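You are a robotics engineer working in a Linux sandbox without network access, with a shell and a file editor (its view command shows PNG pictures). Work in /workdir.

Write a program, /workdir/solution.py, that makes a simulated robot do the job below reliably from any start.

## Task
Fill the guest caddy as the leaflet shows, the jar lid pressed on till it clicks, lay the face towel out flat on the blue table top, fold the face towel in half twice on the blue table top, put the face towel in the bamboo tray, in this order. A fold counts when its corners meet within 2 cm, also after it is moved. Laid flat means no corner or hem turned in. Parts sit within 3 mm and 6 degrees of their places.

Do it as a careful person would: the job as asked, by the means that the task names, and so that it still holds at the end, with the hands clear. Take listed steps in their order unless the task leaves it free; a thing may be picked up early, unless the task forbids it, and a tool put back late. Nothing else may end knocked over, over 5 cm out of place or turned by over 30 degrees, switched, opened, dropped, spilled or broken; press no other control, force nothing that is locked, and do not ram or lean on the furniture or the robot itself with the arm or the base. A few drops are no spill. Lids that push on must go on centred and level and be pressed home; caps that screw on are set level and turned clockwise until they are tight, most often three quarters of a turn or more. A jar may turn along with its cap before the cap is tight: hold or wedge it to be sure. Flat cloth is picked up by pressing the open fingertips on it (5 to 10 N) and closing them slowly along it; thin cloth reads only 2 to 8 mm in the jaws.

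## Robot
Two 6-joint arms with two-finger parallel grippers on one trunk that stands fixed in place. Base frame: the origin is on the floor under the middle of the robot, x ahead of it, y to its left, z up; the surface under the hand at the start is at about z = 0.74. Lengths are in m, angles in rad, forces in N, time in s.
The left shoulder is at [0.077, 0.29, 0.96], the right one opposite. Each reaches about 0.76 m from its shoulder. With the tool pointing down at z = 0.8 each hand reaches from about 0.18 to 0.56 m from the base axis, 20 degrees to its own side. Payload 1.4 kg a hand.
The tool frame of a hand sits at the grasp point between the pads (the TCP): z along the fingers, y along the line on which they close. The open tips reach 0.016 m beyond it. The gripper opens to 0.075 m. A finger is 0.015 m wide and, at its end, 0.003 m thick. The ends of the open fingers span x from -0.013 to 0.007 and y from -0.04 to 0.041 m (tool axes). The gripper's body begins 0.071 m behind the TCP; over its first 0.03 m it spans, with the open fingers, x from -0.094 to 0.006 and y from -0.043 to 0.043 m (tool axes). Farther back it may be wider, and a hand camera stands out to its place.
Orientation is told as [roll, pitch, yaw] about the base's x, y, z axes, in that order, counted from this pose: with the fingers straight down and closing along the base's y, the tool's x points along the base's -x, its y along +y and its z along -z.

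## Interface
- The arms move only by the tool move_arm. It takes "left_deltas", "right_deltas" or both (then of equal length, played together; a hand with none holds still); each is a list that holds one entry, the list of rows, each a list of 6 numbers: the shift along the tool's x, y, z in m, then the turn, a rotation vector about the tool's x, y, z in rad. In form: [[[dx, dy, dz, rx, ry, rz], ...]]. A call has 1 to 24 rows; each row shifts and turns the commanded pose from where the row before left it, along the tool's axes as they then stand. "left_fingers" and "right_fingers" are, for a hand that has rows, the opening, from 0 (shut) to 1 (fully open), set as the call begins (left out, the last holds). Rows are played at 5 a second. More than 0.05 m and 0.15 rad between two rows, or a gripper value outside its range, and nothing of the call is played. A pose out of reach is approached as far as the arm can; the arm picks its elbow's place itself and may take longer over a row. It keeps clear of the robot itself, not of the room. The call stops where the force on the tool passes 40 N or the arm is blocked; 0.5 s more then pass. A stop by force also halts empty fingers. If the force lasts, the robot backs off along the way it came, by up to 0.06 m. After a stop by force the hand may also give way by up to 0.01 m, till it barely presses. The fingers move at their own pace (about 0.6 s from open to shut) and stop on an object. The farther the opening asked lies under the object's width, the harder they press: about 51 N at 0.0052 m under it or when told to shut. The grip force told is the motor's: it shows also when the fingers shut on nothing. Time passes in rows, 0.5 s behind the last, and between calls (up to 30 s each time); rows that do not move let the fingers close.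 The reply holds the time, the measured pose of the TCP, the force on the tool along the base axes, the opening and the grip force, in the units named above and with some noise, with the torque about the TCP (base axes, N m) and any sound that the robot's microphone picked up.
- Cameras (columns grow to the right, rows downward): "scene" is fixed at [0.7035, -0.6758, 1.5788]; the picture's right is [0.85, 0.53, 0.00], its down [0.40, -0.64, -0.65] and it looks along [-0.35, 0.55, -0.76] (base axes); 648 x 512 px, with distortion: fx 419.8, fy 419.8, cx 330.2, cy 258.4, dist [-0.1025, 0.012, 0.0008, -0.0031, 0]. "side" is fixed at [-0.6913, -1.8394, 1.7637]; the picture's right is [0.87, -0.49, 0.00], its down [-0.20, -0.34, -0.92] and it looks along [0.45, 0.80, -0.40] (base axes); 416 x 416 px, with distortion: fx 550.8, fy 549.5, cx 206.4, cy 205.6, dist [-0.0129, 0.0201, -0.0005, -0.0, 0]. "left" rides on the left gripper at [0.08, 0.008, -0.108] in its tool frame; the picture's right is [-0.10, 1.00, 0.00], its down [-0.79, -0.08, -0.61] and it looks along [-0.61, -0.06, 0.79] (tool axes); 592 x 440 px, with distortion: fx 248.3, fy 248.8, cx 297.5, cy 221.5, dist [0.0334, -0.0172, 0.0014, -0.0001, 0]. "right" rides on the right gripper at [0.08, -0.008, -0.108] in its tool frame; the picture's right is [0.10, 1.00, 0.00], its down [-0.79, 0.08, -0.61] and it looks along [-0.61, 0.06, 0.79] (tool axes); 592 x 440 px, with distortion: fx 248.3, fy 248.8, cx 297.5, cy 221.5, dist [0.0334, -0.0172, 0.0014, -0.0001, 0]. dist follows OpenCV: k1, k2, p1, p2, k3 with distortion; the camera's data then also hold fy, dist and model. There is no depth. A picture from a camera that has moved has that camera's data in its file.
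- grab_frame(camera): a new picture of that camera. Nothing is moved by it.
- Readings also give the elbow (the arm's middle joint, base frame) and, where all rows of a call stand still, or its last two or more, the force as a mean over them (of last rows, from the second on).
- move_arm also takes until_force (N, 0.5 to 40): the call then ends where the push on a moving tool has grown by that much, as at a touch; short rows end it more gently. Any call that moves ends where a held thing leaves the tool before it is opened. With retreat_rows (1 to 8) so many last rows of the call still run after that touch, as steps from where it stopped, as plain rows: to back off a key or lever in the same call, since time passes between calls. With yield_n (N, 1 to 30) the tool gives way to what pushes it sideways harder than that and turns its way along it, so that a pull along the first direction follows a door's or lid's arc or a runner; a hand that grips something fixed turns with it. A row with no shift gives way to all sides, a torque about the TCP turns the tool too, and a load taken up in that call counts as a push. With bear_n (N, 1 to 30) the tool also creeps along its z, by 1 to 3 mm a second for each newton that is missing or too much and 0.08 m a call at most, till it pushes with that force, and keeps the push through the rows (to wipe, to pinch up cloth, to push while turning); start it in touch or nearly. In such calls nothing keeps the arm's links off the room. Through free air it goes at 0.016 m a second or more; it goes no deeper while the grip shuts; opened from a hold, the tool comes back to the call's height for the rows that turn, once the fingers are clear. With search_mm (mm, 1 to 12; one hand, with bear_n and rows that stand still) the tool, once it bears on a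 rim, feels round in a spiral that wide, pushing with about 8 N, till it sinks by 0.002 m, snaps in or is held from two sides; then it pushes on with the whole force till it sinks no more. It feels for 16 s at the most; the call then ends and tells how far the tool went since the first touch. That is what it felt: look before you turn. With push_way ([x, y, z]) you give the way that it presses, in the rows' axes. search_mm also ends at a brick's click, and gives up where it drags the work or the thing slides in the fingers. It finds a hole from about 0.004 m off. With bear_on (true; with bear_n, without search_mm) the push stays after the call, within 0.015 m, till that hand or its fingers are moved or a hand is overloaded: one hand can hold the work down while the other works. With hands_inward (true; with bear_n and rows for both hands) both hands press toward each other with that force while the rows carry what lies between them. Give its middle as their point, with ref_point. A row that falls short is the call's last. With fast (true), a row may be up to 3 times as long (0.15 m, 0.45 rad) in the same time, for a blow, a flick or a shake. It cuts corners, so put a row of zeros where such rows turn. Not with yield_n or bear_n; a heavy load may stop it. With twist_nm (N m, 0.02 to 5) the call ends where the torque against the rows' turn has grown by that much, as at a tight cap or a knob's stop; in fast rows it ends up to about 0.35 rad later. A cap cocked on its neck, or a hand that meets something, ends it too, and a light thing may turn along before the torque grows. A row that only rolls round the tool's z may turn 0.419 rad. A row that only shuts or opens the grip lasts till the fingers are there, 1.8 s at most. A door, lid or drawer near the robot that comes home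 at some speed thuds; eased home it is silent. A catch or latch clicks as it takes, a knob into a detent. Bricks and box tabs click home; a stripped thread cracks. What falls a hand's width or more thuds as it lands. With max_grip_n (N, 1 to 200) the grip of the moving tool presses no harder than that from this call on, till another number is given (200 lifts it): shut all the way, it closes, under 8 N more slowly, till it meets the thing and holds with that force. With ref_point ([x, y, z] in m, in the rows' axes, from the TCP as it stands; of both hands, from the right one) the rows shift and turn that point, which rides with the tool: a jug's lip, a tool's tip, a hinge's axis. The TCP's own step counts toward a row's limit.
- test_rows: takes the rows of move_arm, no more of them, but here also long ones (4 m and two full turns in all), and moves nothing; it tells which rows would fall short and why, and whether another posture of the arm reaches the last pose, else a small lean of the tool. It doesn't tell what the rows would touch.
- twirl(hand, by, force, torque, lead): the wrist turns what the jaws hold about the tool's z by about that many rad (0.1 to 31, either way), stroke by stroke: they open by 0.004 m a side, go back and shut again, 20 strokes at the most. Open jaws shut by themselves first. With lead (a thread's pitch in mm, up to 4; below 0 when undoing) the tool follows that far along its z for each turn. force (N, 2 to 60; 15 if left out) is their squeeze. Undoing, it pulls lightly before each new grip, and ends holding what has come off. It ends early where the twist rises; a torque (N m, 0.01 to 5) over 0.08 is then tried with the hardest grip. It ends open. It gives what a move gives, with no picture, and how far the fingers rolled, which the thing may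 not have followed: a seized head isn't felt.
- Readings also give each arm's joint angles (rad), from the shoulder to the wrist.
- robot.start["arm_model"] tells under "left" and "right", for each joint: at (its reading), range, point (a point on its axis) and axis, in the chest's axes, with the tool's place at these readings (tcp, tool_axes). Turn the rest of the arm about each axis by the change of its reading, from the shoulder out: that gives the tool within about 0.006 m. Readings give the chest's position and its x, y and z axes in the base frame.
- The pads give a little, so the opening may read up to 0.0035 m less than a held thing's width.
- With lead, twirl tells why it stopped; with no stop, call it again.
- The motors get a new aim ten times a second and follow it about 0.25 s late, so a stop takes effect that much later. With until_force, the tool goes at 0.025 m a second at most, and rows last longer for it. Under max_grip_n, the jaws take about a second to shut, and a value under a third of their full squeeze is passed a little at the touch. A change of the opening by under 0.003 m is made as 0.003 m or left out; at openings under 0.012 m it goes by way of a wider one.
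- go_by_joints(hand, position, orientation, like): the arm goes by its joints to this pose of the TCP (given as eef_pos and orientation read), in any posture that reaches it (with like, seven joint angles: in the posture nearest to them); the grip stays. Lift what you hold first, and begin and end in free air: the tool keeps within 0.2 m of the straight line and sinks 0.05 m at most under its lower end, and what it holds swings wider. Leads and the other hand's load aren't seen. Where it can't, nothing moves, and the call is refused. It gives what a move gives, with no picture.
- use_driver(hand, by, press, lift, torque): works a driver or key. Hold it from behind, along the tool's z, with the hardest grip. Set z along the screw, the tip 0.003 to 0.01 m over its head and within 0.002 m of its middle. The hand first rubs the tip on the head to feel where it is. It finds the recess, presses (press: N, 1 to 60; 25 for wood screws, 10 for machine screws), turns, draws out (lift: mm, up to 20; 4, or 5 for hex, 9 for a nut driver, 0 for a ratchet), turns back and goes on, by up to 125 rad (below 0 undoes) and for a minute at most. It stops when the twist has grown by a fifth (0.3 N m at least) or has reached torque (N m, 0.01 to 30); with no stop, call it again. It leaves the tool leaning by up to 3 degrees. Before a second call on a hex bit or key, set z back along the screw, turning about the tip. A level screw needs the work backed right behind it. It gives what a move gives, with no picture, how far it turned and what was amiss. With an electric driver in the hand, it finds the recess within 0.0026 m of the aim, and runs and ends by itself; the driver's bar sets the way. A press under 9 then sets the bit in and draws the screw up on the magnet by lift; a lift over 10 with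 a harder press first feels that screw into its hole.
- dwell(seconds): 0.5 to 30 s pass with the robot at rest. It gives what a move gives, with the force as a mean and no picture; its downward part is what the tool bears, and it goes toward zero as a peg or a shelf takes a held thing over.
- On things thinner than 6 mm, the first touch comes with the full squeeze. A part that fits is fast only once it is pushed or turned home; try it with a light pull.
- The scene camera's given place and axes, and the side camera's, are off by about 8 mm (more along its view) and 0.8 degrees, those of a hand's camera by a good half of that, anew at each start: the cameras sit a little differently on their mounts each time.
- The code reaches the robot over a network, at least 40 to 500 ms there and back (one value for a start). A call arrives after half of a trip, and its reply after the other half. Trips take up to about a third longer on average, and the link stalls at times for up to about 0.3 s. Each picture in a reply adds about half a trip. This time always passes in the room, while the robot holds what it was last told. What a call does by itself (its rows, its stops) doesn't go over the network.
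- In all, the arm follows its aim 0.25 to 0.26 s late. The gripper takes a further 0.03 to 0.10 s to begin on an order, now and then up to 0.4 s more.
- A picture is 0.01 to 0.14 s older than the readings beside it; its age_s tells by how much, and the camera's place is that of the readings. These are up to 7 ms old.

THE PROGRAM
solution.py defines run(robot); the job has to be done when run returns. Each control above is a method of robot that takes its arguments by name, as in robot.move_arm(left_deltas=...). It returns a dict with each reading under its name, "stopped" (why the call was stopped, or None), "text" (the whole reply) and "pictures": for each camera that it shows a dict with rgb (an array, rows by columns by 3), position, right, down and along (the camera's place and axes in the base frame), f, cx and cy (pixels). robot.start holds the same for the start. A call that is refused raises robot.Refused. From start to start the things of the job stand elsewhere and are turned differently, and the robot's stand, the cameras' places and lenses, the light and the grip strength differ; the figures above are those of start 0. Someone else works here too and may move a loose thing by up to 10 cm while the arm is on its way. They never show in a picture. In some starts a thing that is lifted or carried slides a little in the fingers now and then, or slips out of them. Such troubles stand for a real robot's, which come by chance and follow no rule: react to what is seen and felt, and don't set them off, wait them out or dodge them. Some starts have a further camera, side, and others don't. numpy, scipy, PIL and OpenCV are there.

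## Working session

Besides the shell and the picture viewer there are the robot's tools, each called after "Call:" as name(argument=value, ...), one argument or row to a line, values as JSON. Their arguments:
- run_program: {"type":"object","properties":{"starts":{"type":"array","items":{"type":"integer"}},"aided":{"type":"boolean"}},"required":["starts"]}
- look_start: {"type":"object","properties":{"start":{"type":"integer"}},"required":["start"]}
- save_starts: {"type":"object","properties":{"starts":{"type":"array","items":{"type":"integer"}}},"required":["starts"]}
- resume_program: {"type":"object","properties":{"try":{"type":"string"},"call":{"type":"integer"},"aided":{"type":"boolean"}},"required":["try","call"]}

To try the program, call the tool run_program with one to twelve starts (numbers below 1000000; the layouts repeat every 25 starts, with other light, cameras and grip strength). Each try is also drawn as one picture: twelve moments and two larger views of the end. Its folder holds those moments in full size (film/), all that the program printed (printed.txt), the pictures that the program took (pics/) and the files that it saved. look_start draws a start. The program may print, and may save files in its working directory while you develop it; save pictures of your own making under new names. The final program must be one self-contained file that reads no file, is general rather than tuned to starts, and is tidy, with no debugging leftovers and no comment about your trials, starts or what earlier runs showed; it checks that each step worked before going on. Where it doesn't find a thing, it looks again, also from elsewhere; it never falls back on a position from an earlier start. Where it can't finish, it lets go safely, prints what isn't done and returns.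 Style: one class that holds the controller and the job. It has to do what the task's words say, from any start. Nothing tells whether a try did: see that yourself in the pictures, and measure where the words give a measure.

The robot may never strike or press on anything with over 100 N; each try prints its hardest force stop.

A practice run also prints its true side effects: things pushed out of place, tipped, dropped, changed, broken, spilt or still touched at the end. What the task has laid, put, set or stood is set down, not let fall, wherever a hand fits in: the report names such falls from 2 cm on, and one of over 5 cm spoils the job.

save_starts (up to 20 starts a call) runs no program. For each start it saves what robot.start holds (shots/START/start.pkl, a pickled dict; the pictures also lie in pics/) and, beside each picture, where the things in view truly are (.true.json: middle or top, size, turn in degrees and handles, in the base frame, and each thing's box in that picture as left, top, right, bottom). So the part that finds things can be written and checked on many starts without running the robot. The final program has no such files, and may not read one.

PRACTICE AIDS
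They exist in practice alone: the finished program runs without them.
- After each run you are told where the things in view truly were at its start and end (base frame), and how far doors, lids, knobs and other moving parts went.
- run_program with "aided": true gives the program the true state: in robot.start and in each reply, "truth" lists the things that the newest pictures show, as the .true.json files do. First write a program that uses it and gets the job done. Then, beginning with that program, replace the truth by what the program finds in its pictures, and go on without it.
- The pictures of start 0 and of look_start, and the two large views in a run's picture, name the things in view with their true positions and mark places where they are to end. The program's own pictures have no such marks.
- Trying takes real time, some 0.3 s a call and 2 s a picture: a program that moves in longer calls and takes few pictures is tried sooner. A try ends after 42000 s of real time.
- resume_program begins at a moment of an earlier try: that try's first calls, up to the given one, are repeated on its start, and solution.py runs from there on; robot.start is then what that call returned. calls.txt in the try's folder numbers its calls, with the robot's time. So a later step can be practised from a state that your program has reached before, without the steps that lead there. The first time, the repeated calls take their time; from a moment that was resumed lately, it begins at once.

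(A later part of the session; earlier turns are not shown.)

```bash
cd /workdir && cat src/00_head.py src/10_geom.py src/20_shapes.py
```

```text
"""Fills the guest caddy, then lays the face towel flat, folds it twice and puts it in the tray.

All poses are in the base frame.  The arms' readings and the cameras' mounts are a few degrees
off, so one Kalman filter learns their errors from the outlines of the caddy and the tray; each
grasp and each insertion is then aimed from a picture taken just before it.
"""
from types import SimpleNamespace as Record

import cv2
import numpy as np
from scipy.spatial.transform import Rotation

TABLE = 0.74
UP = np.array([0.0, 0.0, 1.0])
HANDS = ("left", "right")
SIDE = {"left": 1.0, "right": -1.0}


# ---------------------------------------------------------------------------- geometry

DOWN = np.diag([-1.0, 1.0, -1.0])


def rot(vector):
    return cv2.Rodrigues(np.array(vector, float))[0]


def rotvec(matrix):
    return Rotation.from_matrix(matrix).as_rotvec()


def yawed(angle):
    return rot([0.0, 0.0, angle])


def tool_axes(yaw=0.0, pitch=0.0, roll=0.0):
    """Axes of a hand that faces the way of yaw and whose fingers lean ahead by pitch."""
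    return yawed(yaw) @ rot([0.0, -pitch, 0.0]) @ rot([roll, 0.0, 0.0]) @ DOWN


def heading(vector):
    return float(np.arctan2(vector[1], vector[0]))


def wrap(angle, period=2 * np.pi):
    return (angle + period / 2) % period - period / 2


def norm(vector):
    return np.linalg.norm(vector, axis=-1)


def unit(vector):
    return vector / np.maximum(norm(vector), 1e-12)[..., None]


def skew(v):
    return np.array([[0.0, -v[2], v[1]], [v[2], 0.0, -v[0]], [-v[1], v[0], 0.0]])


def at(xy, z):
    return np.array([xy[0], xy[1], z], float)


def turned_left(xy):
    return np.stack([-xy[..., 1], xy[..., 0]], -1)


def ring(half_x, half_y, corner, z, count=32):
    """Points round a rectangle with rounded corners; a circle where all three sizes agree."""
    angles = (np.arange(count) + 0.5) * 2 * np.pi / count
    way = np.column_stack([np.cos(angles), np.sin(angles)])
    xy = np.sign(way) * [half_x - corner, half_y - corner] + corner * way
    return np.column_stack([xy, np.full(count, z)])


def circle(radius, z):
    return ring(radius, radius, radius, z)


def resampled(points, step, closed=True):
    """Evenly spread points along a polyline, and its direction at each."""
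    ends = np.roll(points, -1, 0) if closed else points[1:]
    starts = points[:len(ends)]
    lengths = norm(ends - starts)
    run = np.concatenate([[0.0], np.cumsum(lengths)])
    where = np.arange(step / 2, run[-1], step)
    i = np.searchsorted(run, where, side="right") - 1
    ways = unit(ends - starts)[i]
    return starts[i] + ways * (where - run[i])[:, None], ways


def chain(model, chest):
    """The arm's six joints as lines in the base frame."""
    used = [i for i, axis in enumerate(model["axis"]) if any(axis)]
    return Record(
        used=used, zero=np.array(model["at"])[used], limits=np.array(model["range"])[used],
        points=np.array(model["point"])[used] + chest, axes=unit(np.array(model["axis"])[used]),
        tcp=np.array(model["tcp"]) + chest, tool=rot(rotvec(np.array(model["tool_axes"]).T)))


def forward(arm, q):
    """TCP, tool axes, joint points and joint axes at the angles q."""
    turn, shift = np.eye(3), np.zeros(3)
    points, axes = np.empty((6, 3)), np.empty((6, 3))
    for i in range(6):
        points[i], axes[i] = turn @ arm.points[i] + shift, turn @ arm.axes[i]
        turn = turn @ rot(arm.axes[i] * (q[i] - arm.zero[i]))
        shift = points[i] - turn @ arm.points[i]
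    return turn @ arm.tcp + shift, turn @ arm.tool, points, axes


def jacobian(tcp, points, axes):
    """Turn and shift of the TCP (six rows) for each joint (six columns)."""
    return np.vstack([axes.T, np.cross(axes, tcp - points).T])


def inverse(arm, p, axes, q, margin=0.0):
    """Joint angles for a pose, starting from q, and by how much they miss it."""
    weight = np.array([0.3, 0.3, 0.3, 1.0, 1.0, 1.0])
    low, high = arm.limits[:, 0] + margin, arm.limits[:, 1] - margin
    miss = np.inf
    for _ in range(40):
        tcp, tool, points, lines = forward(arm, q)
        error = weight * np.concatenate([cv2.Rodrigues(axes @ tool.T)[0].ravel(), p - tcp])
        before, miss = miss, norm(error)
        if miss < 5e-5 or abs(before - miss) < 1e-3 * miss:
            break
        slope = weight[:, None] * jacobian(tcp, points, lines)
        step = np.linalg.solve(slope.T @ slope + 1e-4 * np.eye(6), slope.T @ error)
        q = np.clip(q + step * min(1.0, 0.5 / np.abs(step).max()), low, high)
    return q, miss


# ---------------------------------------------------------------------------- the things

# Colours as log(red / green) and log(blue / green), counted from the table's, with their spread.
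COLOURS = {
    "table": (0.0, 0.0, 0.075, 0.075), "white": (0.125, -0.16, 0.09, 0.11),
    "wood": (0.3, -0.53, 0.17, 0.24), "towel": (0.32, -1.15, 0.25, 0.33),
    "pink": (0.45, -0.04, 0.19, 0.16), "purple": (0.38, 0.38, 0.22, 0.22),
    "teal": (-0.65, -0.09, 0.42, 0.17), "green": (-0.28, -0.54, 0.22, 0.27),
}


def shape(colours, bodies, size, lines=(), period=None):
    """A thing as convex bodies (their corners), with edges that are bright on their left side.

    size is half its length along x and y, and its height; period is the least turn that
    leaves it looking the same, or None for a round thing.
    """
    edges = [resampled(line, 0.004) for line in lines] or [(np.empty((0, 3)), np.empty((0, 3)))]
    return Record(colours=colours, bodies=[np.vstack(body) for body in bodies], period=period,
                  size=np.array(size), edges=np.vstack([e[0] for e in edges]),
                  ways=np.vstack([e[1] for e in edges]))


# Where each part belongs: along the caddy's y, and the height of its foot over the table.
SEATS = {"dish": (-0.0315, 0.008), "soap": (-0.0315, 0.022), "jar": (0.0335, 0.008),
         "lid": (0.0335, 0.050), "bottle": (-0.0945, 0.008), "mug": (0.0935, 0.008)}
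RECESSES = {"dish": (0.0367, 0.0267, 0.0005), "jar": (0.0226,) * 3, "bottle": (0.0167,) * 3,
            "mug": (0.0247,) * 3}
SHAPES = {
    "caddy": shape(["wood"], [[ring(0.048, 0.13, 0.0, z, 4) for z in (0.0, 0.022)]],
                   (0.048, 0.13, 0.022), period=2 * np.pi,
                   lines=[ring(0.048, 0.13, 0.0, 0.022, 4)]
                   + [ring(*size, 0.0205)[::-1] + [0, SEATS[part][0], 0]
                      for part, size in RECESSES.items()]),
    "tray": shape(["wood"], [[ring(0.105, 0.105, 0.012, 0.021), ring(0.103, 0.103, 0.012, 0.0)]],
                  (0.105, 0.105, 0.022), period=np.pi / 2),
    "leaflet": shape(["white", "wood", "pink", "purple", "teal", "green"],
                     [[[[x, y, z] for x, z in ((-0.096, 0.0), (0.096, 0.265))
                        for y in (-0.21, 0.21)]]], (0.096, 0.21, 0.265), period=2 * np.pi),
    "dish": shape(["white"], [[ring(0.036, 0.026, 0.003, z, 16) for z in (0.001, 0.0255)]],
                  (0.036, 0.026, 0.026), period=np.pi),
    "soap": shape(["pink"], [[ring(0.028 - d, 0.0185 - d, 0.005 - d, z, 16) for d, z in
                              ((0.003, 0.0), (0.0, 0.004), (0.0, 0.018), (0.003, 0.022))]],
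                  (0.028, 0.0185, 0.022), period=np.pi),
    "jar": shape(["white"], [[circle(0.0218, 0.001), circle(0.0218, 0.043)],
                             [circle(0.0195, 0.043), circle(0.0195, 0.054)]],
                 (0.022, 0.022, 0.054)),
    "lid": shape(["purple"], [[circle(0.023, 0.0), circle(0.023, 0.015)]], (0.023, 0.023, 0.015)),
    "bottle": shape(["green", "white"], [[circle(0.0158, 0.0), circle(0.0158, 0.066)],
                                         [circle(0.01, 0.07), circle(0.01, 0.089)]],
                    (0.016, 0.016, 0.089)),
    "mug": shape(["teal"], [[circle(0.024, 0.0), circle(0.027, 0.085)]], (0.027, 0.027, 0.085)),
}

# The open finger on the side of +y as its camera sees it: up the back, over the tip, down the pad.
FINGER_LINE = np.array([
    [0.007, 0.0535, -0.024], [0.007, 0.0480, -0.014], [0.007, 0.0445, -0.004],
    [0.007, 0.0425, 0.006], [0.007, 0.0405, 0.016], [0.007, 0.0375, 0.016],
    [-0.003, 0.0375, 0.016], [-0.013, 0.0375, 0.008], [-0.033, 0.0375, -0.010]])
```

```bash
cd /workdir && cat src/30_vision.py dev/lib.py dev/t_fing.py
```

```text
# ---------------------------------------------------------------------------- pictures

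def make_view(picture):
    """A picture with its lens and its camera's place; axes holds right, down and along as rows."""
    axes = np.array([picture["right"], picture["down"], picture["along"]], float)
    matrix = np.array([[picture["f"], 0.0, picture["cx"]],
                       [0.0, picture.get("fy", picture["f"]), picture["cy"]], [0.0, 0.0, 1.0]])
    return Record(rgb=np.asarray(picture["rgb"], np.float32), matrix=matrix,
                  dist=np.array(picture.get("dist", np.zeros(5)), float),
                  place=np.array(picture["position"], float), axes=rot(rotvec(axes)), masks={})


def project(view, points):
    local = (points - view.place) @ view.axes.T
    depth = np.maximum(local[..., 2], 1e-3)
    x, y = local[..., 0] / depth, local[..., 1] / depth
    k1, k2, p1, p2, k3 = view.dist
    r2 = np.minimum(x * x + y * y, 2.6)
    radial = 1 + r2 * (k1 + r2 * (k2 + r2 * k3))
    xy = np.stack([x * radial + 2 * p1 * x * y + p2 * (r2 + 2 * x * x),
                   y * radial + 2 * p2 * x * y + p1 * (r2 + 2 * y * y)], -1)
    return np.clip(xy, -8, 8) * np.diag(view.matrix)[:2] + view.matrix[:2, 2]


def on_plane(view, pixels, z):
    """Where the rays through the pixels meet the level z."""
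    xy = cv2.undistortPoints(np.array(pixels, float).reshape(-1, 1, 2), view.matrix, view.dist)
    rays = np.column_stack([xy[:, 0], np.ones(len(xy))]) @ view.axes
    return view.place + rays * ((z - view.place[2]) / np.minimum(rays[:, 2:], -1e-3))


def sample(image, pixels, outside=0.0):
    """The image at the given places, an array of shape (n, 2) or (n, m, 2)."""
    pixels = np.asarray(pixels, np.float32)
    grid = pixels.reshape(len(pixels), -1, 2)
    values = cv2.remap(image, grid[..., 0], grid[..., 1], cv2.INTER_LINEAR,
                       borderMode=cv2.BORDER_CONSTANT, borderValue=(outside,) * 3)
    return values.reshape(pixels.shape[:-1] + image.shape[2:])


def in_picture(view, pixels, border=3):
    size = np.array(view.rgb.shape[1::-1])
    return ((pixels >= border) & (pixels < size - border)).all(-1)


def table_colour(view):
    """The colour of the table top in this picture, or None where too little of it shows."""
    grid = np.mgrid[0.3:0.6:0.006, -0.45:0.5:0.006].reshape(2, -1).T
    pixels = project(view, np.column_stack([grid, np.full(len(grid), TABLE)]))
    pixels = pixels[in_picture(view, pixels)]
    if len(pixels) < 300:
        return None
    colours = sample(cv2.blur(view.rgb, (3, 3)), pixels) + 4
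    chroma = np.log(colours[:, [0, 2]] / colours[:, [1]])
    bluish = (chroma[:, 1] - chroma[:, 0] > -0.08) & (chroma[:, 0] > -0.35) \
        & (chroma[:, 0] < 0.12) & (chroma[:, 1] < 0.25) & (colours[:, 1] > 75)
    if bluish.sum() < max(250, 0.3 * len(pixels)):
        return None
    middle = np.median(chroma[bluish], 0)
    return np.median(colours[bluish & (norm(chroma - middle) < 0.06)], 0)


def balance(view, table):
    """Gives the view its colours as counted from the table's, and marks the robot's dark parts."""
    logs = np.log((cv2.GaussianBlur(view.rgb, (0, 0), 0.9) + 4) / table.astype(np.float32))
    view.red, view.blue = logs[..., 0] - logs[..., 1], logs[..., 2] - logs[..., 1]
    view.light = logs[..., 1]
    grey = (np.abs(view.red - 0.1) < 0.2) & (np.abs(view.blue + 0.12) < 0.22)
    dark = (grey & (view.light < -0.75)).astype(np.uint8)
    view.dark = cv2.morphologyEx(dark, cv2.MORPH_OPEN, np.ones((3, 3), np.uint8))


def colour_mask(view, colours):
    """How well each pixel agrees with one of the colours, from 0 to 1."""
    for colour in colours:
        if colour not in view.masks:
            red, blue, red_spread, blue_spread = COLOURS[colour]
            far = ((view.red - red) / red_spread) ** 2 + ((view.blue - blue) / blue_spread) ** 2
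            view.masks[colour] = ((1 - view.dark) / (1 + far ** 3)).astype(np.float32)
    return np.maximum.reduce([view.masks[colour] for colour in colours])


def draw_shape(canvas, view, name, p, axes, corner=(0, 0)):
    for body in SHAPES[name].bodies:
        hull = cv2.convexHull((project(view, body @ axes.T + p) - corner).astype(np.float32))
        cv2.fillConvexPoly(canvas, np.round(hull * 8).astype(np.int32), 1, shift=3)


def hidden_by(view, things, grow=3):
    """Mask of the robot's dark parts and of the things, each given as (name, place, axes)."""
    canvas = view.dark.copy()
    for name, p, axes in things:
        draw_shape(canvas, view, name, p, axes)
    return cv2.dilate(canvas, np.ones((2 * grow + 1,) * 2, np.uint8))


def overlap(view, name, mask, hidden, p, axes):
    """How well the thing at this pose covers the mask (1 at best), and how much of it shows."""
    pixels = project(view, np.vstack(SHAPES[name].bodies) @ axes.T + p)
    low, high = np.floor(pixels.min(0)).astype(int) - 6, np.ceil(pixels.max(0)).astype(int) + 7
    first, last = np.maximum(low, 0), np.minimum(high, mask.shape[::-1])
    if (last - first < 8).any():
        return -1.0, 0.0
    canvas = np.zeros((last - first)[::-1], np.uint8)
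    draw_shape(canvas, view, name, p, axes, first)
    window = np.s_[first[1]:last[1], first[0]:last[0]]
    free = 1 - hidden[window]
    inside = (canvas & free).astype(bool)
    around = (cv2.dilate(canvas, np.ones((9, 9), np.uint8)) & free).astype(bool) & ~inside
    area = cv2.contourArea(cv2.convexHull(pixels.astype(np.float32)))
    shown = inside.sum() / max(area, canvas.sum(), 1.0)
    if shown < 0.3 or around.sum() < 10:
        return -1.0, shown
    return float(mask[window][inside].mean() - mask[window][around].mean()), shown


def locate(view, name, seeds, hidden, z=TABLE):
    """The upright pose near one of the seeds (x, y, yaw) at which the thing fits best."""
    mask = colour_mask(view, SHAPES[name].colours)
    lever = SHAPES[name].size[:2].max()
    moves = np.diag([1.0, 1.0, 1.0 / lever])[:3 if SHAPES[name].period else 2]

    def score(pose):
        value, shown = overlap(view, name, mask, hidden, at(pose, z), yawed(pose[2]))
        return value - 0.3 * max(0.0, 0.8 - shown)

    def climb(value, pose, steps):
        for step in steps:
            for _ in range(8):
                tries = [pose + sign * step * move for move in moves for sign in (1, -1)]
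                values = [score(other) for other in tries]
                if max(values) <= value:
                    break
                value, pose = max(values), tries[int(np.argmax(values))]
        return value, pose

    found = sorted(((score(seed), seed) for seed in np.array(seeds, float)), key=lambda f: -f[0])
    found = [climb(*f, (0.012, 0.006)) for f in found[:4] if f[0] > -0.9]
    if not found:
        return None
    value, pose = climb(*max(found, key=lambda f: f[0]), (0.003, 0.0015))
    return Record(p=at(pose, z), axes=yawed(pose[2]), score=value)


def blob_seeds(view, name, hidden, allowed):
    """Poses worth trying for a thing: the thick spots of its colour at allowed places."""
    model = SHAPES[name]
    mask = (colour_mask(view, model.colours[:1]) > 0.5) & (hidden == 0)
    mask = cv2.morphologyEx(mask.astype(np.uint8), cv2.MORPH_OPEN, np.ones((3, 3), np.uint8))
    count, _, stats, middles = cv2.connectedComponentsWithStats(mask)
    pixels = [middles[i] for i in range(1, count) if stats[i, cv2.CC_STAT_AREA] > 25]
    depth = cv2.distanceTransform(mask, cv2.DIST_L2, 3)
    peaks = np.argwhere((depth > 3) & (depth >= cv2.dilate(depth, np.ones((13, 13)))))[:, ::-1]
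    pixels += list(peaks[np.unique(peaks // 8, axis=0, return_index=True)[1]])
    if not pixels:
        return []
    yaws = np.arange(0.0, min(model.period, np.pi), np.pi / 8) if model.period else [0.0]
    places = on_plane(view, pixels, TABLE + model.size[2] / 2)
    return [(x, y, yaw) for x, y, _ in places if allowed(x, y) for yaw in yaws]


def outline(view, name, p, axes):
    """Points on the thing's outline in this view, with the outward way at each in the picture."""
    bodies = [body @ axes.T + p for body in SHAPES[name].bodies]
    flats = [project(view, body).astype(np.float32) for body in bodies]
    orders = [cv2.convexHull(flat, returnPoints=False).ravel() for flat in flats]
    step = max(0.002, 2.5 * norm(p - view.place) / view.matrix[0, 0])
    points, normals = [], []
    for body, order in zip(bodies, orders):
        where, ways = resampled(body[order], step)
        pixels = project(view, where)
        keep = np.ones(len(where), bool)
        for flat, other in zip(flats, orders):
            if other is not order:
                keep &= [cv2.pointPolygonTest(flat[other], tuple(u), True) < -2 for u in pixels]
        points.append(where[keep])
        normals.append(-turned_left(unit(project(view, where + 1e-4 * ways) - pixels))[keep])
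    return np.vstack(points), np.vstack(normals)


def bright_edges(view, name, p, axes):
    """Like outline, for the thing's inner edges; of a recess only the walls that face the view."""
    points, ways = SHAPES[name].edges @ axes.T + p, SHAPES[name].ways @ axes.T
    outward = np.cross(ways, axes[:, 2])
    sight = view.place - points
    facing = (sight * outward).sum(1) > 0.15 * (sight @ axes[:, 2])
    rim = (np.abs(SHAPES[name].edges[:, :2]) > SHAPES[name].size[:2] - 1e-4).any(1)
    points, ways = points[facing | rim], ways[facing | rim]
    return points, turned_left(unit(project(view, points + 1e-4 * ways) - project(view, points)))


def find_edges(view, pixels, normals, reach, mask, hidden):
    """How far along each normal the edge lies, and a weight for it.

    With a mask the edge is where that colour ends; without, where the brightness drops.
    """
    steps = np.arange(-reach - 3, reach + 3.01, 0.5)
    line = pixels[:, None] + steps[:, None] * normals[:, None]
    aside = turned_left(normals)[:, None]
    colours = sum(sample(view.rgb, line + shift * aside) for shift in (-1, 0, 1)) / 3
    drop = (colours[:, 4:-8] + colours[:, 5:-7] - colours[:, 7:-5] - colours[:, 8:-4]) / 2
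    if mask is None:
        strength = (drop[..., 0] - 0.3 * drop[..., 2]) / 25
    else:
        share = sample(mask, line)
        ending = np.clip(share[:, :-12] - 0.8 * share[:, 12:], 0, 1)
        strength = ending * norm(drop) / 30 if reach <= 3 else share[:, 3:-9] - share[:, 9:-3]
    steps = steps[6:-6]
    best = np.argmax((strength * (1 - 0.3 * (steps / reach) ** 2))[:, 1:-1], 1) + 1
    a, b, c = (strength[np.arange(len(best)), best + i] for i in (-1, 0, 1))
    offsets = steps[best] + 0.5 * np.clip(0.5 * (a - c) / np.minimum(a - 2 * b + c, -1e-9), -1, 1)
    found = pixels + offsets[:, None] * normals
    shown = in_picture(view, found) & (sample(hidden, found, 1) == 0)
    return offsets, np.clip(1.5 * b - 0.15, 0, 1) * shown, shown


def fit_edges(view, edges_at, p, axes, spread, reaches, hidden, start=None):
    """Turns and shifts a thing till its edges lie on the picture's.

    edges_at(p, axes, reach) lists (points, normals, mask).  spread is the covariance of the turn
    about p and the shift, as known before; start is a nearer pose to begin from.
    """
    prior = np.linalg.inv(spread)
    twist = np.zeros(6) if start is None else \
        np.concatenate([rotvec(start.axes @ axes.T), start.p - p])
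    for reach in reaches:
        here, turned = p + twist[3:], rot(twist[:3]) @ axes
        groups = []
        for points, normals, mask in edges_at(here, turned, reach):
            if len(points):
                pixels = project(view, points)
                moved = [np.cross(e, points - here) for e in np.eye(3)] + list(np.eye(3))
                slope = np.column_stack([
                    ((project(view, points + 1e-5 * m) - pixels) * normals).sum(1) / 1e-5
                    for m in moved])
                groups.append((slope, *find_edges(view, pixels, normals, reach, mask, hidden)))
        slope, offsets, weights, shown = (np.concatenate(g) for g in zip(*groups))
        step, noise = np.zeros(6), 0.8 + 0.35 * (reach - 2)
        for scale in (1.0, 0.6, 0.4, 0.3, 0.3):
            trust = weights / (1 + ((offsets - slope @ step) / (scale * reach)) ** 2) ** 2
            information = prior + slope.T @ (slope * trust[:, None]) / noise ** 2
            step = np.linalg.solve(information,
                                   slope.T @ (trust * offsets) / noise ** 2 - prior @ twist)
        twist = twist + step
    agree = (weights > 0.2) & (np.abs(offsets - slope @ step) < 0.8)
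    return Record(p=p + twist[3:], axes=rot(twist[:3]) @ axes, twist=twist,
                  spread=np.linalg.inv(information), count=int(agree.sum()),
                  share=agree.sum() / max(shown.sum(), 1))


def fit_thing(view, name, p, axes, spread, hidden, start=None, reaches=(7, 4, 3, 2, 2)):
    mask = colour_mask(view, SHAPES[name].colours)

    def edges_at(here, turned, reach):
        if len(SHAPES[name].edges) and reach <= 3:
            return [(*bright_edges(view, name, here, turned), None)]
        return [(*outline(view, name, here, turned), mask)]

    return fit_edges(view, edges_at, p, axes, spread, reaches, hidden, start)


def fit_fingers(view, tcp, axes):
    """The pose of the open hand as its own camera sees it."""
    mask = cv2.GaussianBlur(view.dark.astype(np.float32), (0, 0), 0.7)
    fingers = [resampled(line, 0.0012, closed=False)
               for line in (FINGER_LINE, FINGER_LINE[::-1] * [1, -1, 1])]
    where, ways = (np.vstack(part) for part in zip(*fingers))

    def edges_at(here, turned, reach):
        points = where @ turned.T + here
        along = project(view, points + 1e-4 * ways @ turned.T) - project(view, points)
        return [(points, turned_left(unit(along)), mask)]

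    spread = np.diag([0.008] * 3 + [0.008] * 3) ** 2
    return fit_edges(view, edges_at, tcp, axes, spread, (22, 14, 8, 4, 3, 2, 2),
                     np.zeros_like(view.dark))
import glob,sys,pickle,json,os,time
sys.path.insert(0,'/workdir/dev')
for _f in sorted(glob.glob('/workdir/src/*.py')): exec(compile(open(_f).read(),_f,'exec'))
from cam import load, truth
from montage import montage
np.set_printoptions(precision=2,suppress=True,linewidth=200)
NAMES={'soap dish':'dish','guest soap':'soap','balm jar':'jar','jar lid':'lid','lotion bottle':'bottle','tooth mug':'mug','guest caddy':'caddy','bamboo tray':'tray','leaflet':'leaflet'}
def rpy(o): return Rotation.from_euler('xyz',o).as_matrix()@DOWN
def bgr(v): return np.ascontiguousarray(np.clip(v['rgb'] if isinstance(v,dict) else v.rgb,0,255).astype(np.uint8)[...,::-1])
def true_pose(t):
    return np.array([t['centre'][0],t['centre'][1],t['foot_top_z'][0]]),yawed(np.radians(t['yaw']+90))
def big(v,s=3): return cv2.resize(bgr(v),None,fx=s,fy=s,interpolation=cv2.INTER_CUBIC)
def dots(o,uv,s=3,col=(0,0,255),r=1):
    for a in np.reshape(uv,(-1,2)):
        if np.abs(a).max()<5000: cv2.circle(o,tuple(((a+0.5)*s-0.5).round().astype(int).tolist()),r,col,-1)
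from lib import *
import lib
V=[]
for s in range(40):
    d=load(s)
    for c in HANDS:
        v=make_view(d['pictures'][c]); tb=table_colour(v)
        if tb is None: print('no table',s,c); continue
        balance(v,tb); V.append((s,c,v,np.array(d[c+'_eef_pos']),rpy(d[c+'_orientation'])))
for it in range(6):
    T=[];RES=[];W=[]
    for s,c,v,p,R in V:
        f=fit_fingers(v,p,R); T.append(np.r_[R.T@f.twist[:3]*57.3,R.T@f.twist[3:]*1000,f.share])
        mask=cv2.GaussianBlur(v.dark.astype(np.float32),(0,0),0.7)
        # residual and slope wrt the free model numbers
        def pts(L):
            o=[]
            for line in (L,L[::-1]*[1,-1,1]):
                t=np.linspace(0.1,0.9,5)[None,:,None]; o.append((line[:-1,None]*(1-t)+line[1:,None]*t).reshape(-1,3))
            return np.vstack(o)@f.axes.T+f.p
        L=lib.FINGER_LINE; u=project(v,pts(L)); n=turned_left(unit(np.gradient(u.reshape(-1,5,2),axis=1))).reshape(-1,2)
        off,w,_=find_edges(v,u,n,3,mask,0*v.dark)
        J=[]
        for i in range(len(L)):
            for a in range(3):
                L2=L.copy(); L2[i,a]+=1e-5; J.append(((project(v,pts(L2))-u)*n).sum(1)/1e-5)
        RES.append(off);W.append((np.array(J).T,w/(1+off**2)))
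    T=np.array(T); print(it,'mean',T.mean(0),'sd',T.std(0),'min share',T[:,6].min())
    J=np.vstack([a for a,b in W]); w=np.concatenate([b for a,b in W]); r=np.concatenate(RES)
    sd=np.full((len(L),3),1e-6); sd[:5,1]=1e-3; sd[4:6,0]=3e-4; sd[5:,1]=2e-5;sd[6:,0]=2e-3; sd[7:,1]=1e-4
    d=np.linalg.solve(J.T@(J*w[:,None])/80+np.diag(1/sd.ravel()**2),J.T@(w*r)/80)
    L+=d.reshape(-1,3)
print(np.array2string(L,precision=4,separator=', '))
print(np.sort(T[:,6])[:10])
ims=[]
for k in list(np.argsort(T[:,6])[:2])+[0,1]:
    s,c,v,p,R=V[k]; f=fit_fingers(v,p,R); o=big(v,4)
    for sg in(1,-1): dots(o,project(v,resampled(L*[1,sg,1],0.0012,False)[0]@f.axes.T+f.p),4)
    ims.append(o[660:1060,760:1640])
montage(ims,2,'view/a.png')
```

```bash
cd /workdir && cat dev/base.py dev/cam.py dev/e2.py dev/e3.py dev/montage.py dev/ld.py
```

```text
import time, pickle, json
import numpy as np, cv2
from scipy.spatial.transform import Rotation as Rot
DOWN=np.diag([-1.,1.,-1.])
def rpy(o): return Rot.from_euler('xyz',o).as_matrix()@DOWN
def to_rpy(R): return Rot.from_matrix(R@DOWN).as_euler('xyz')
def rv(v): return Rot.from_rotvec(v).as_matrix()
def unrv(R): return Rot.from_matrix(R).as_rotvec()
def tool(yaw=0,pitch=0,roll=0):
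    "pitch>0: fingers lean ahead (along the yaw direction)"
    return rv([0,0,yaw])@rv([0,-pitch,0])@rv([roll,0,0])@DOWN
IDX=[0,1,3,4,5,6]
class Kin:
    def __init__(s,m,chest):
        s.q0=np.array(m['at'])[IDX]; s.lim=np.array(m['range'])[IDX]
        s.pt=np.array(m['point'])[IDX]+chest; a=np.array(m['axis'])[IDX]; s.ax=a/np.linalg.norm(a,axis=1)[:,None]
        s.p0=np.array(m['tcp'])+chest; s.R0=Rot.from_matrix(np.array(m['tool_axes']).T).as_matrix()
    def fk(s,q,full=False):
        R=np.eye(3); t=np.zeros(3); P=[];A=[]
        for i in range(6):
            P.append(R@s.pt[i]+t); A.append(R@s.ax[i])
            Ri=cv2.Rodrigues(s.ax[i]*(q[i]-s.q0[i]))[0]
            t=t+R@(s.pt[i]-Ri@s.pt[i]); R=R@Ri
        p=R@s.p0+t; Rt=R@s.R0
        if full: return p,Rt,np.array(P),np.array(A)
        return p,Rt
    def ik(s,p,R,q=None,margin=0.0):
        q=(s.q0 if q is None else q).copy()
        for it in range(60):
            pp,RR,P,A=s.fk(q,True)
            e=np.r_[p-pp,0.3*cv2.Rodrigues(R@RR.T)[0].ravel()]
            if np.linalg.norm(e)<2e-4: return q,True
            J=np.r_[np.cross(A,pp-P).T,0.3*A.T]
            dq=np.linalg.solve(J.T@J+1e-4*np.eye(6),J.T@e)
            m=np.abs(dq).max()
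            if m>0.4: dq*=0.4/m
            q=np.clip(q+dq,s.lim[:,0]+margin,s.lim[:,1]-margin)
        return q,False
import numpy as np, cv2, pickle, json
def load(s): return pickle.load(open(f'/workdir/shots/{s}/start.pkl','rb'))
def truth(s):
    T={}
    for c in ['scene','left','right','side']:
        try: d=json.load(open(f'/workdir/shots/{s}/pics/000_{c}.true.json'))
        except Exception: continue
        for t in d['things']:
            if 'centre' in t or t['name'].startswith('blue'): T[t['name']]=t
    return T
def project(p,P):
    P=np.asarray(P,float); sh=P.shape[:-1]
    R=np.array([p['right'],p['down'],p['along']],float)
    q=(P.reshape(-1,3)-np.array(p['position']))@R.T
    x=q[:,0]/q[:,2]; y=q[:,1]/q[:,2]
    k1,k2,p1,p2,k3=p.get('dist',[0]*5)
    r2=x*x+y*y; rad=1+k1*r2+k2*r2*r2+k3*r2**3
    xd=x*rad+2*p1*x*y+p2*(r2+2*x*x); yd=y*rad+p1*(r2+2*y*y)+2*p2*x*y
    return np.stack([p['f']*xd+p['cx'],p.get('fy',p['f'])*yd+p['cy']],-1).reshape(sh+(2,))
def run(robot):
    st=robot.start; t00=time.time()
    print('wall',time.time())
    cmd={h:(np.array(st[h+'_eef_pos']),rpy(st[h+'_orientation'])) for h in('left','right')}
    K={h:Kin(st['arm_model'][h],np.array(st['chest position'])) for h in cmd}
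    log=[]; last={}
    T={t['name']:t for t in st['truth']}
    def go(h,p,R,**kw):
        p0,R0=cmd[h]; p=np.array(p,float)
        if not K[h].ik(p,R,margin=0.03)[1]: print('unreachable',h,p); return None
        w=unrv(R0.T@R); n=int(max(1,np.ceil(np.linalg.norm(p-p0)/0.04),np.ceil(np.linalg.norm(w)/0.13)))
        rows=[]
        for i in range(n):
            Ri=R0@rv(w*i/n); rows.append(list(Ri.T@(p-p0)/n)+list(w/n))
        r=robot.move_arm(**{h+'_deltas':[[[float(x) for x in row] for row in rows]]},**kw)
        cmd[h]=(p,R); last['r']=r
        print(h,r['stopped'],'err',np.round(np.array(r[h+'_eef_pos'])-p,4),np.round(unrv(rpy(r[h+'_orientation'])@R.T),3),r[h+'_wrist_force'])
        return r
    def grab(c):
        r=robot.grab_frame(camera=c); log.append(dict(cam=c,pic=r['pictures'][c],read={k:v for k,v in last['r'].items() if k not in('pictures','truth')},truth=r['truth'],cmd=dict(cmd)))
    def view(h,target,dist,yaw,pitch,roll=0):
        R=tool(yaw,pitch,roll); ray=R@np.array([-0.3,0,0.95]); cam=np.array(target)-dist*ray
        p=cam-R@np.array([0.08,0,-0.108])
        if p[2]<0.87: print('low'); return
        if go(h,p,R) is not None: grab(h)
    tw=np.array(T['face towel']['centre']); cad=np.array(T['guest caddy']['centre']) if 'guest caddy' in T else np.array(T['blue table top']['top'])+[-0.1,0.31,0.011]
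    go('left',[0.3,0.3,0.98],tool(0,0.1))
    view('right',tw,0.30,0,0.1); view('right',tw,0.25,0.5,0.0); view('right',tw,0.25,-0.5,0.0)
    view('right',tw+[0,-0.3,0],0.32,0,0.1)
    view('right',cad,0.35,0.9,0.4);view('right',cad,0.30,0.7,0.5)
    go('right',[0.3,-0.3,0.98],tool(0,0.1)); grab('scene')
    for d,y,p,r in [(0.35,0,0.2,0),(0.3,0,0,0),(0.25,0,0,0),(0.25,0,0.25,0),(0.25,0.5,0.25,0),(0.25,1.0,0.1,0),(0.25,0,0.25,0),(0.25,-0.5,0.25,0),(0.25,-1.0,0.1,0),(0.25,0,0.25,0),(0.25,0,0.25,0.3),(0.25,0,0.25,0),(0.25,0,0.25,-0.3),(0.25,0,0.25,0),(0.36,0,0.6,0),(0.25,0,0.25,0)]:
        view('left',cad,d,y,p,r)
    for n in ['soap dish','balm jar','lotion bottle','tooth mug','jar lid','guest soap']:
        c=np.array(T[n]['centre'])
        if c[1]<0.42: view('left',c,0.235 if n in('soap dish','jar lid','guest soap') else 0.21,0,0.25)
    pickle.dump(dict(log=log,start={k:v for k,v in st.items() if k!='pictures'}),open('log.pkl','wb'))
    print('wall',time.time(),time.time()-t00)
def run(robot):
    st=robot.start; out=open('log.txt','w')
    def P(*a): print(*a,file=out,flush=True)
    np.set_printoptions(precision=1,suppress=True,linewidth=200)
    cmd={h:(np.array(st[h+'_eef_pos']),rpy(st[h+'_orientation'])) for h in('left','right')}
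    K={h:Kin(st['arm_model'][h],np.array(st['chest position'])) for h in cmd}
    log=[]; last={}
    T={t['name']:t for t in st['truth']}
    def go(h,p,R,step=0.04,hold=0,**kw):
        p0,R0=cmd[h]; p=np.array(p,float)
        w=unrv(R0.T@R); n=int(max(1,np.ceil(np.linalg.norm(p-p0)/step),np.ceil(np.linalg.norm(w)/0.13)))
        rows=[]
        for i in range(n):
            Ri=R0@rv(w*i/n); rows.append(list(Ri.T@(p-p0)/n)+list(w/n))
        rows+=[[0]*6]*hold
        r=robot.move_arm(**{h+'_deltas':[[[float(x) for x in row] for row in rows]]},**kw)
        cmd[h]=(p,R); last['r']=r
        if r['stopped']: P('STOP',r['text'])
        return r
    def grab(c):
        r=robot.grab_frame(camera=c); log.append(dict(cam=c,pic=r['pictures'][c],read={k:v for k,v in last['r'].items() if k not in('pictures','truth')},truth=r['truth'],cmd=dict(cmd)))
    def qr(h,r): return K[h].ik(np.array(r[h+'_eef_pos']),rpy(r[h+'_orientation']),np.array(r[h+'_joint angles'])[IDX])[0]
    go('right',[0.3,-0.3,1.0],tool(0,0.2))
    go('left',[0.36,0.18,0.96],tool(0,0))
    go('right',[0.36,-0.08,1.04],tool(1.4,1.0)); grab('right'); grab('scene')
    go('left',[0.36,0.18,0.96],tool(-1.57,0)); grab('right')
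    go('left',[0.36,0.18,0.96],tool(-1.57,0),left_fingers=0,hold=3); grab('right'); grab('left')
    go('left',[0.36,0.18,0.96],tool(0,0),left_fingers=0.5); grab('left')
    go('left',[0.36,0.18,0.96],tool(0,0),left_fingers=1,hold=3); grab('left')
    go('right',[0.3,-0.3,1.0],tool(0,0.2))
    tr=np.array(T['blue table top']['top'])+[-0.175,-0.35,0]
    go('right',[tr[0]+0.03,tr[1],0.97],tool(0,0)); grab('right')
    go('right',[tr[0]-0.05,tr[1],0.94],tool(0,0.1)); grab('right')
    # step response
    h='left'; r=go(h,[0.45,0.25,0.87],tool(0,0.2)); q0=K[h].ik(*cmd[h])[0]
    for j in range(6):
        for d in [0.02,0.022,0.026,0.03,0.02,0.01,0,-0.01,-0.012,-0.016,-0.02,-0.02,0]:
            q=q0.copy(); q[j]+=d; r=go(h,*K[h].fk(q)); P(j,d*1000,(qr(h,r)-q0)*1000,r['left_wrist_force'],r['time_s'])
    # touch
    h='right'; x,y=tr[0]-0.03,tr[1]+0.2
    go(h,[x,y,0.80],tool(0,0),right_fingers=0.4)
    r=go(h,[x,y,0.73],tool(0,0),step=0.005,until_force=5); P(r['text'])
    r=robot.move_arm(right_deltas=[[[0]*6]*3]); P(r['text'])
    r=robot.move_arm(right_deltas=[[[0]*6]*8],bear_n=8); P(r['text'])
    r=robot.move_arm(right_deltas=[[[0]*6]*3]); P(r['text'])
    r=robot.move_arm(right_deltas=[[[0,0,-0.03,0,0,0]]*2]); P(r['text'])
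    pickle.dump(dict(log=log,start={k:v for k,v in st.items() if k!='pictures'}),open('log.pkl','wb'))
import cv2,sys,numpy as np
def montage(files,cols,out,scale=1.0,crop=None,labels=None):
    ims=[]
    for i,f in enumerate(files):
        im=cv2.imread(f) if isinstance(f,str) else f.copy()
        if crop: im=im[crop[1]:crop[3],crop[0]:crop[2]]
        im=cv2.resize(im,None,fx=scale,fy=scale,interpolation=cv2.INTER_AREA if scale<1 else cv2.INTER_CUBIC)
        lab=labels[i] if labels else (f if isinstance(f,str) else '')
        cv2.putText(im,str(lab)[-40:],(4,14),cv2.FONT_HERSHEY_SIMPLEX,0.5,(0,0,255),1,cv2.LINE_AA)
        ims.append(im)
    h=max(i.shape[0] for i in ims); w=max(i.shape[1] for i in ims)
    rows=(len(ims)+cols-1)//cols
    M=np.zeros((rows*h,cols*w,3),np.uint8)
    for k,im in enumerate(ims):
        M[k//cols*h:k//cols*h+im.shape[0],k%cols*w:k%cols*w+im.shape[1]]=im
    cv2.imwrite(out,M)
if __name__=='__main__':
    montage(sys.argv[4:],int(sys.argv[2]),sys.argv[1],float(sys.argv[3]))
import pickle,glob,numpy as np,cv2
def ld(d): return pickle.load(open(glob.glob(f'/workdir/runs/{d}/**/log.pkl',recursive=True)[0],'rb'))
def bgr(p): return np.ascontiguousarray(p['rgb'][...,::-1])
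```

View /workdir/view/a.png

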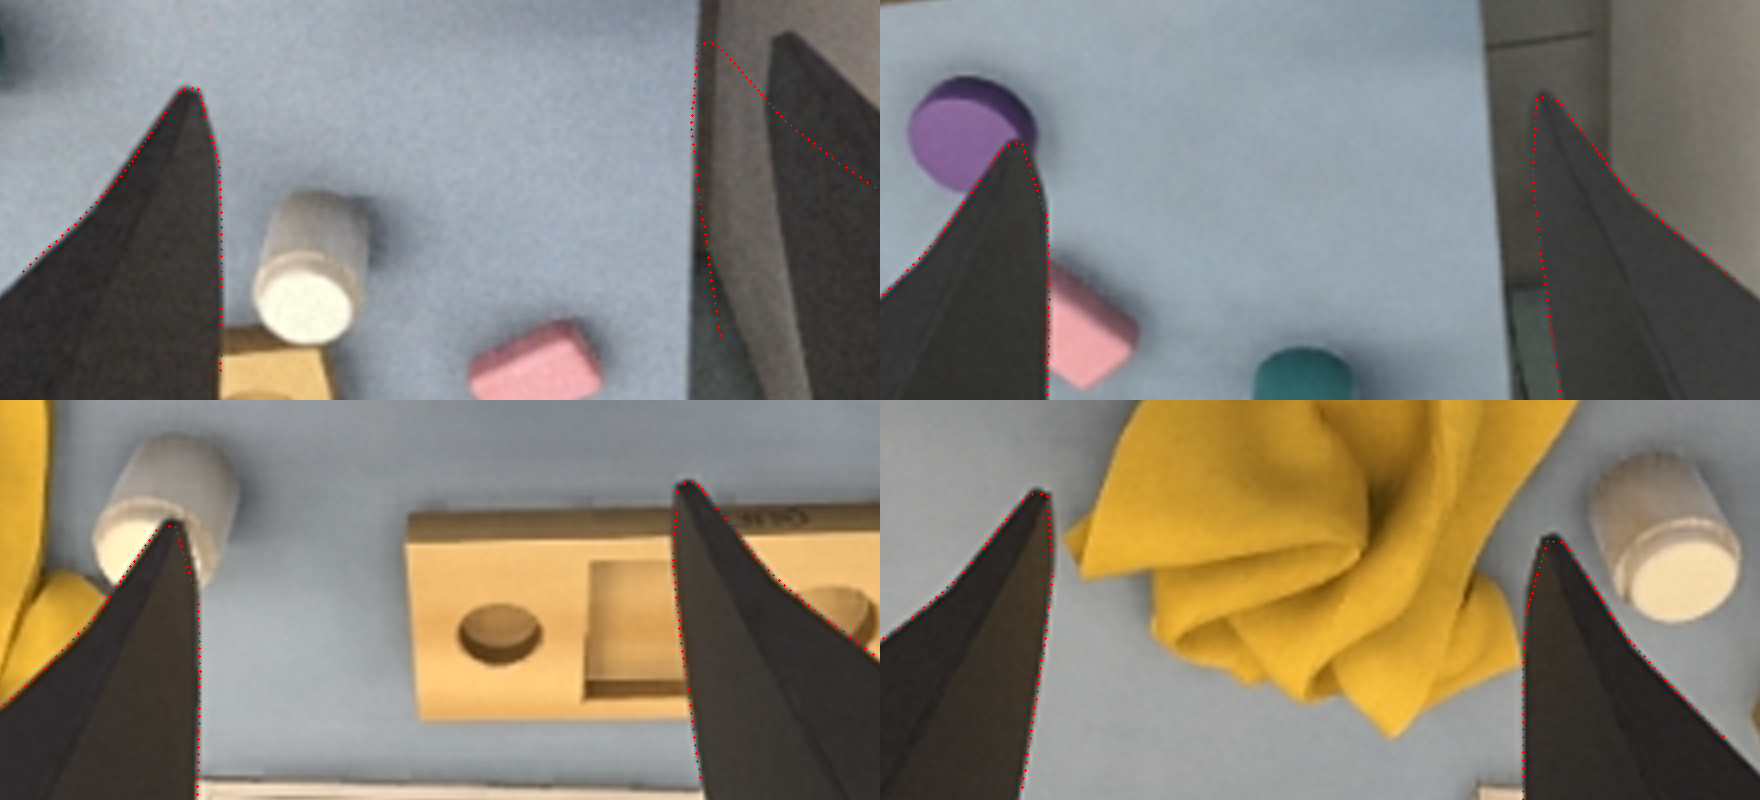

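View /workdir/start0/pics/000_scene.png

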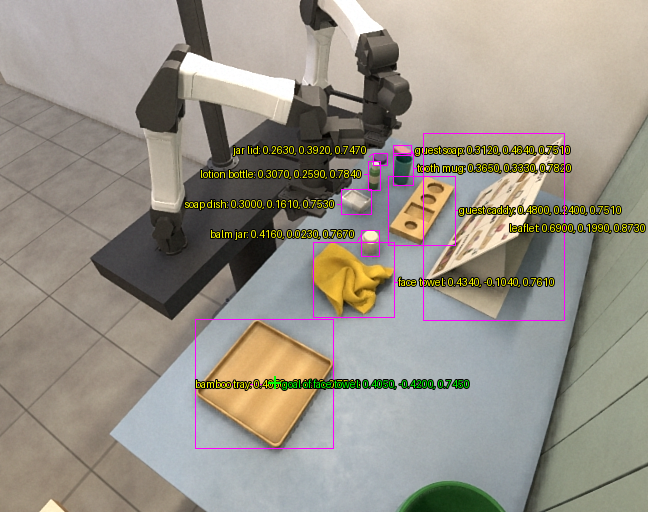

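```bash
cd /workdir && cat > dev/t_tw.py <<'E'
from lib import *
from ld import ld
ims=[]
for r in ['004_start0','004_start8','004_start13','004_start17']:
    L=ld(r)['log']
    for e in L[:1]:
        v=make_view(e['pic']); t=[t for t in e['truth'] if t['name']=='face towel'][0]
        if r=='004_start0': print(t)
        o=big(v,2)
        for i,c in enumerate(t['own_corners']):
            u=project(v,np.array(c)); dots(o,u,2,r=3); cv2.putText(o,str(i),tuple((u*2+5).astype(int).tolist()),0,0.7,(0,0,255),2)
        ims.append(o[0:520,250:950])
montage(ims,2,'view/a.png')
for s in range(25):
    T=truth(s); t=T['face towel']; tb=T['blue table top']['top']
    o=np.array(t['centre'])
    near=sorted((round(float(norm(np.array(T[n]['centre'][:2])-[tb[0]-.185,tb[1]-.035])),2),NAMES[n]) for n in list(NAMES)[:6] if n in T)
    print(s,tb[:2],np.round(o[:2]-tb[:2],2),near[:2], np.round((np.array(t['own_corners'])[:,:2]-o[:2]).ravel(),2))
E
python dev/t_tw.py
```

```text
{'name': 'face towel', 'centre': [0.434, -0.104, 0.761], 'corners': [[0.321, -0.012, 0.748], [0.348, -0.15, 0.749], [0.5, -0.166, 0.743], [0.502, -0.007, 0.743]], 'top_z': 0.798, 'own_corners': [[0.502, -0.007, 0.743], [0.468, -0.152, 0.743], [0.454, -0.204, 0.745], [0.321, -0.012, 0.748]], 'lies_open': 0.33}
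0 [0.58, -0.07] [-0.15 -0.03] [(0.13, 'jar'), (0.28, 'dish')] [ 0.07  0.1   0.03 -0.05  0.02 -0.1  -0.11  0.09]
1 [0.63, -0.12] [-0.12 -0.08] [(0.25, 'dish'), (0.32, 'bottle')] [ 0.07  0.09  0.04 -0.04  0.04 -0.1  -0.12  0.08]
2 [0.63, -0.02] [-0.16 -0.1 ] [(0.08, 'bottle'), (0.25, 'soap')] [ 0.04  0.11  0.05 -0.03  0.06 -0.09 -0.14  0.05]
3 [0.53, 0.03] [-0.14 -0.02] [(0.14, 'bottle'), (0.17, 'dish')] [ 0.04  0.11  0.06 -0.03  0.06 -0.09 -0.14  0.04]
4 [0.58, 0.03] [-0.15 -0.07] [(0.14, 'lid'), (0.18, 'bottle')] [ 0.06  0.1   0.04 -0.05  0.04 -0.1  -0.12  0.07]
5 [0.68, -0.02] [-0.07 -0.03] [(0.11, 'dish'), (0.2, 'bottle')] [ 0.07  0.1   0.04 -0.05  0.04 -0.1  -0.12  0.07]
6 [0.58, 0.03] [-0.05 -0.04] [(0.26, 'bottle'), (0.35, 'lid')] [ 0.03  0.12  0.04 -0.03  0.05 -0.09 -0.12  0.06]
7 [0.58, -0.17] [-0.14 -0.1 ] [(0.26, 'bottle'), (0.33, 'dish')] [ 0.08  0.09  0.03 -0.05  0.01 -0.11 -0.1   0.1 ]
8 [0.58, -0.12] [-0.14 -0.1 ] [(0.12, 'dish'), (0.2, 'lid')] [ 0.08  0.07  0.03 -0.06  0.01 -0.11 -0.09  0.11]
9 [0.58, -0.02] [-0.04 -0.06] [(0.15, 'dish'), (0.3, 'soap')] [ 0.06  0.1   0.04 -0.04  0.04 -0.1  -0.13  0.07]
10 [0.58, -0.02] [-0.13 -0.06] [(0.13, 'jar'), (0.2, 'dish')] [ 0.08  0.08  0.03 -0.05  0.01 -0.11 -0.09  0.11]
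11 [0.63, -0.07] [-0.1  -0.09] [(0.15, 'dish'), (0.23, 'lid')] [ 0.02  0.12  0.05 -0.03  0.07 -0.08 -0.14  0.02]
12 [0.58, 0.03] [-0.07 -0.09] [(0.12, 'dish'), (0.26, 'bottle')] [ 0.    0.11  0.05 -0.02  0.06 -0.09 -0.14  0.04]
13 [0.63, -0.07] [-0.13 -0.04] [(0.12, 'dish'), (0.23, 'soap')] [ 0.08  0.09  0.03 -0.05  0.01 -0.1  -0.1   0.1 ]
14 [0.63, -0.17] [-0.08 -0.08] [(0.1, 'bottle'), (0.28, 'dish')] [ 0.07  0.1   0.04 -0.05  0.03 -0.1  -0.11  0.09]
15 [0.53, 0.03] [-0.11 -0.03] [(0.27, 'dish'), (0.34, 'bottle')] [ 0.03  0.11  0.06 -0.03  0.06 -0.08 -0.14  0.04]
16 [0.53, 0.03] [-0.12 -0.03] [(0.14, 'lid'), (0.21, 'jar')] [ 0.05  0.11  0.05 -0.04  0.04 -0.1  -0.13  0.06]
17 [0.53, -0.07] [-0.04 -0.06] [(0.14, 'dish'), (0.17, 'jar')] [ 0.03  0.12  0.05 -0.03  0.06 -0.09 -0.13  0.05]
18 [0.53, -0.12] [-0.03 -0.03] [(0.14, 'dish'), (0.15, 'bottle')] [ 0.05  0.11  0.05 -0.04  0.05 -0.09 -0.13  0.06]
19 [0.68, -0.17] [-0.12 -0.1 ] [(0.11, 'jar'), (0.14, 'bottle')] [ 0.02  0.12  0.05 -0.03  0.07 -0.08 -0.14  0.04]
20 [0.53, -0.02] [-0.18 -0.09] [(0.13, 'dish'), (0.22, 'bottle')] [ 0.03  0.12  0.06 -0.03  0.06 -0.09 -0.13  0.05]Traceback (most recent call last):
  File "/workdir/dev/t_tw.py", line 15, in <module>
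    T=truth(s); t=T['face towel']; tb=T['blue table top']['top']
                                      ~^^^^^^^^^^^^^^^^^^
KeyError: 'blue table top'
```

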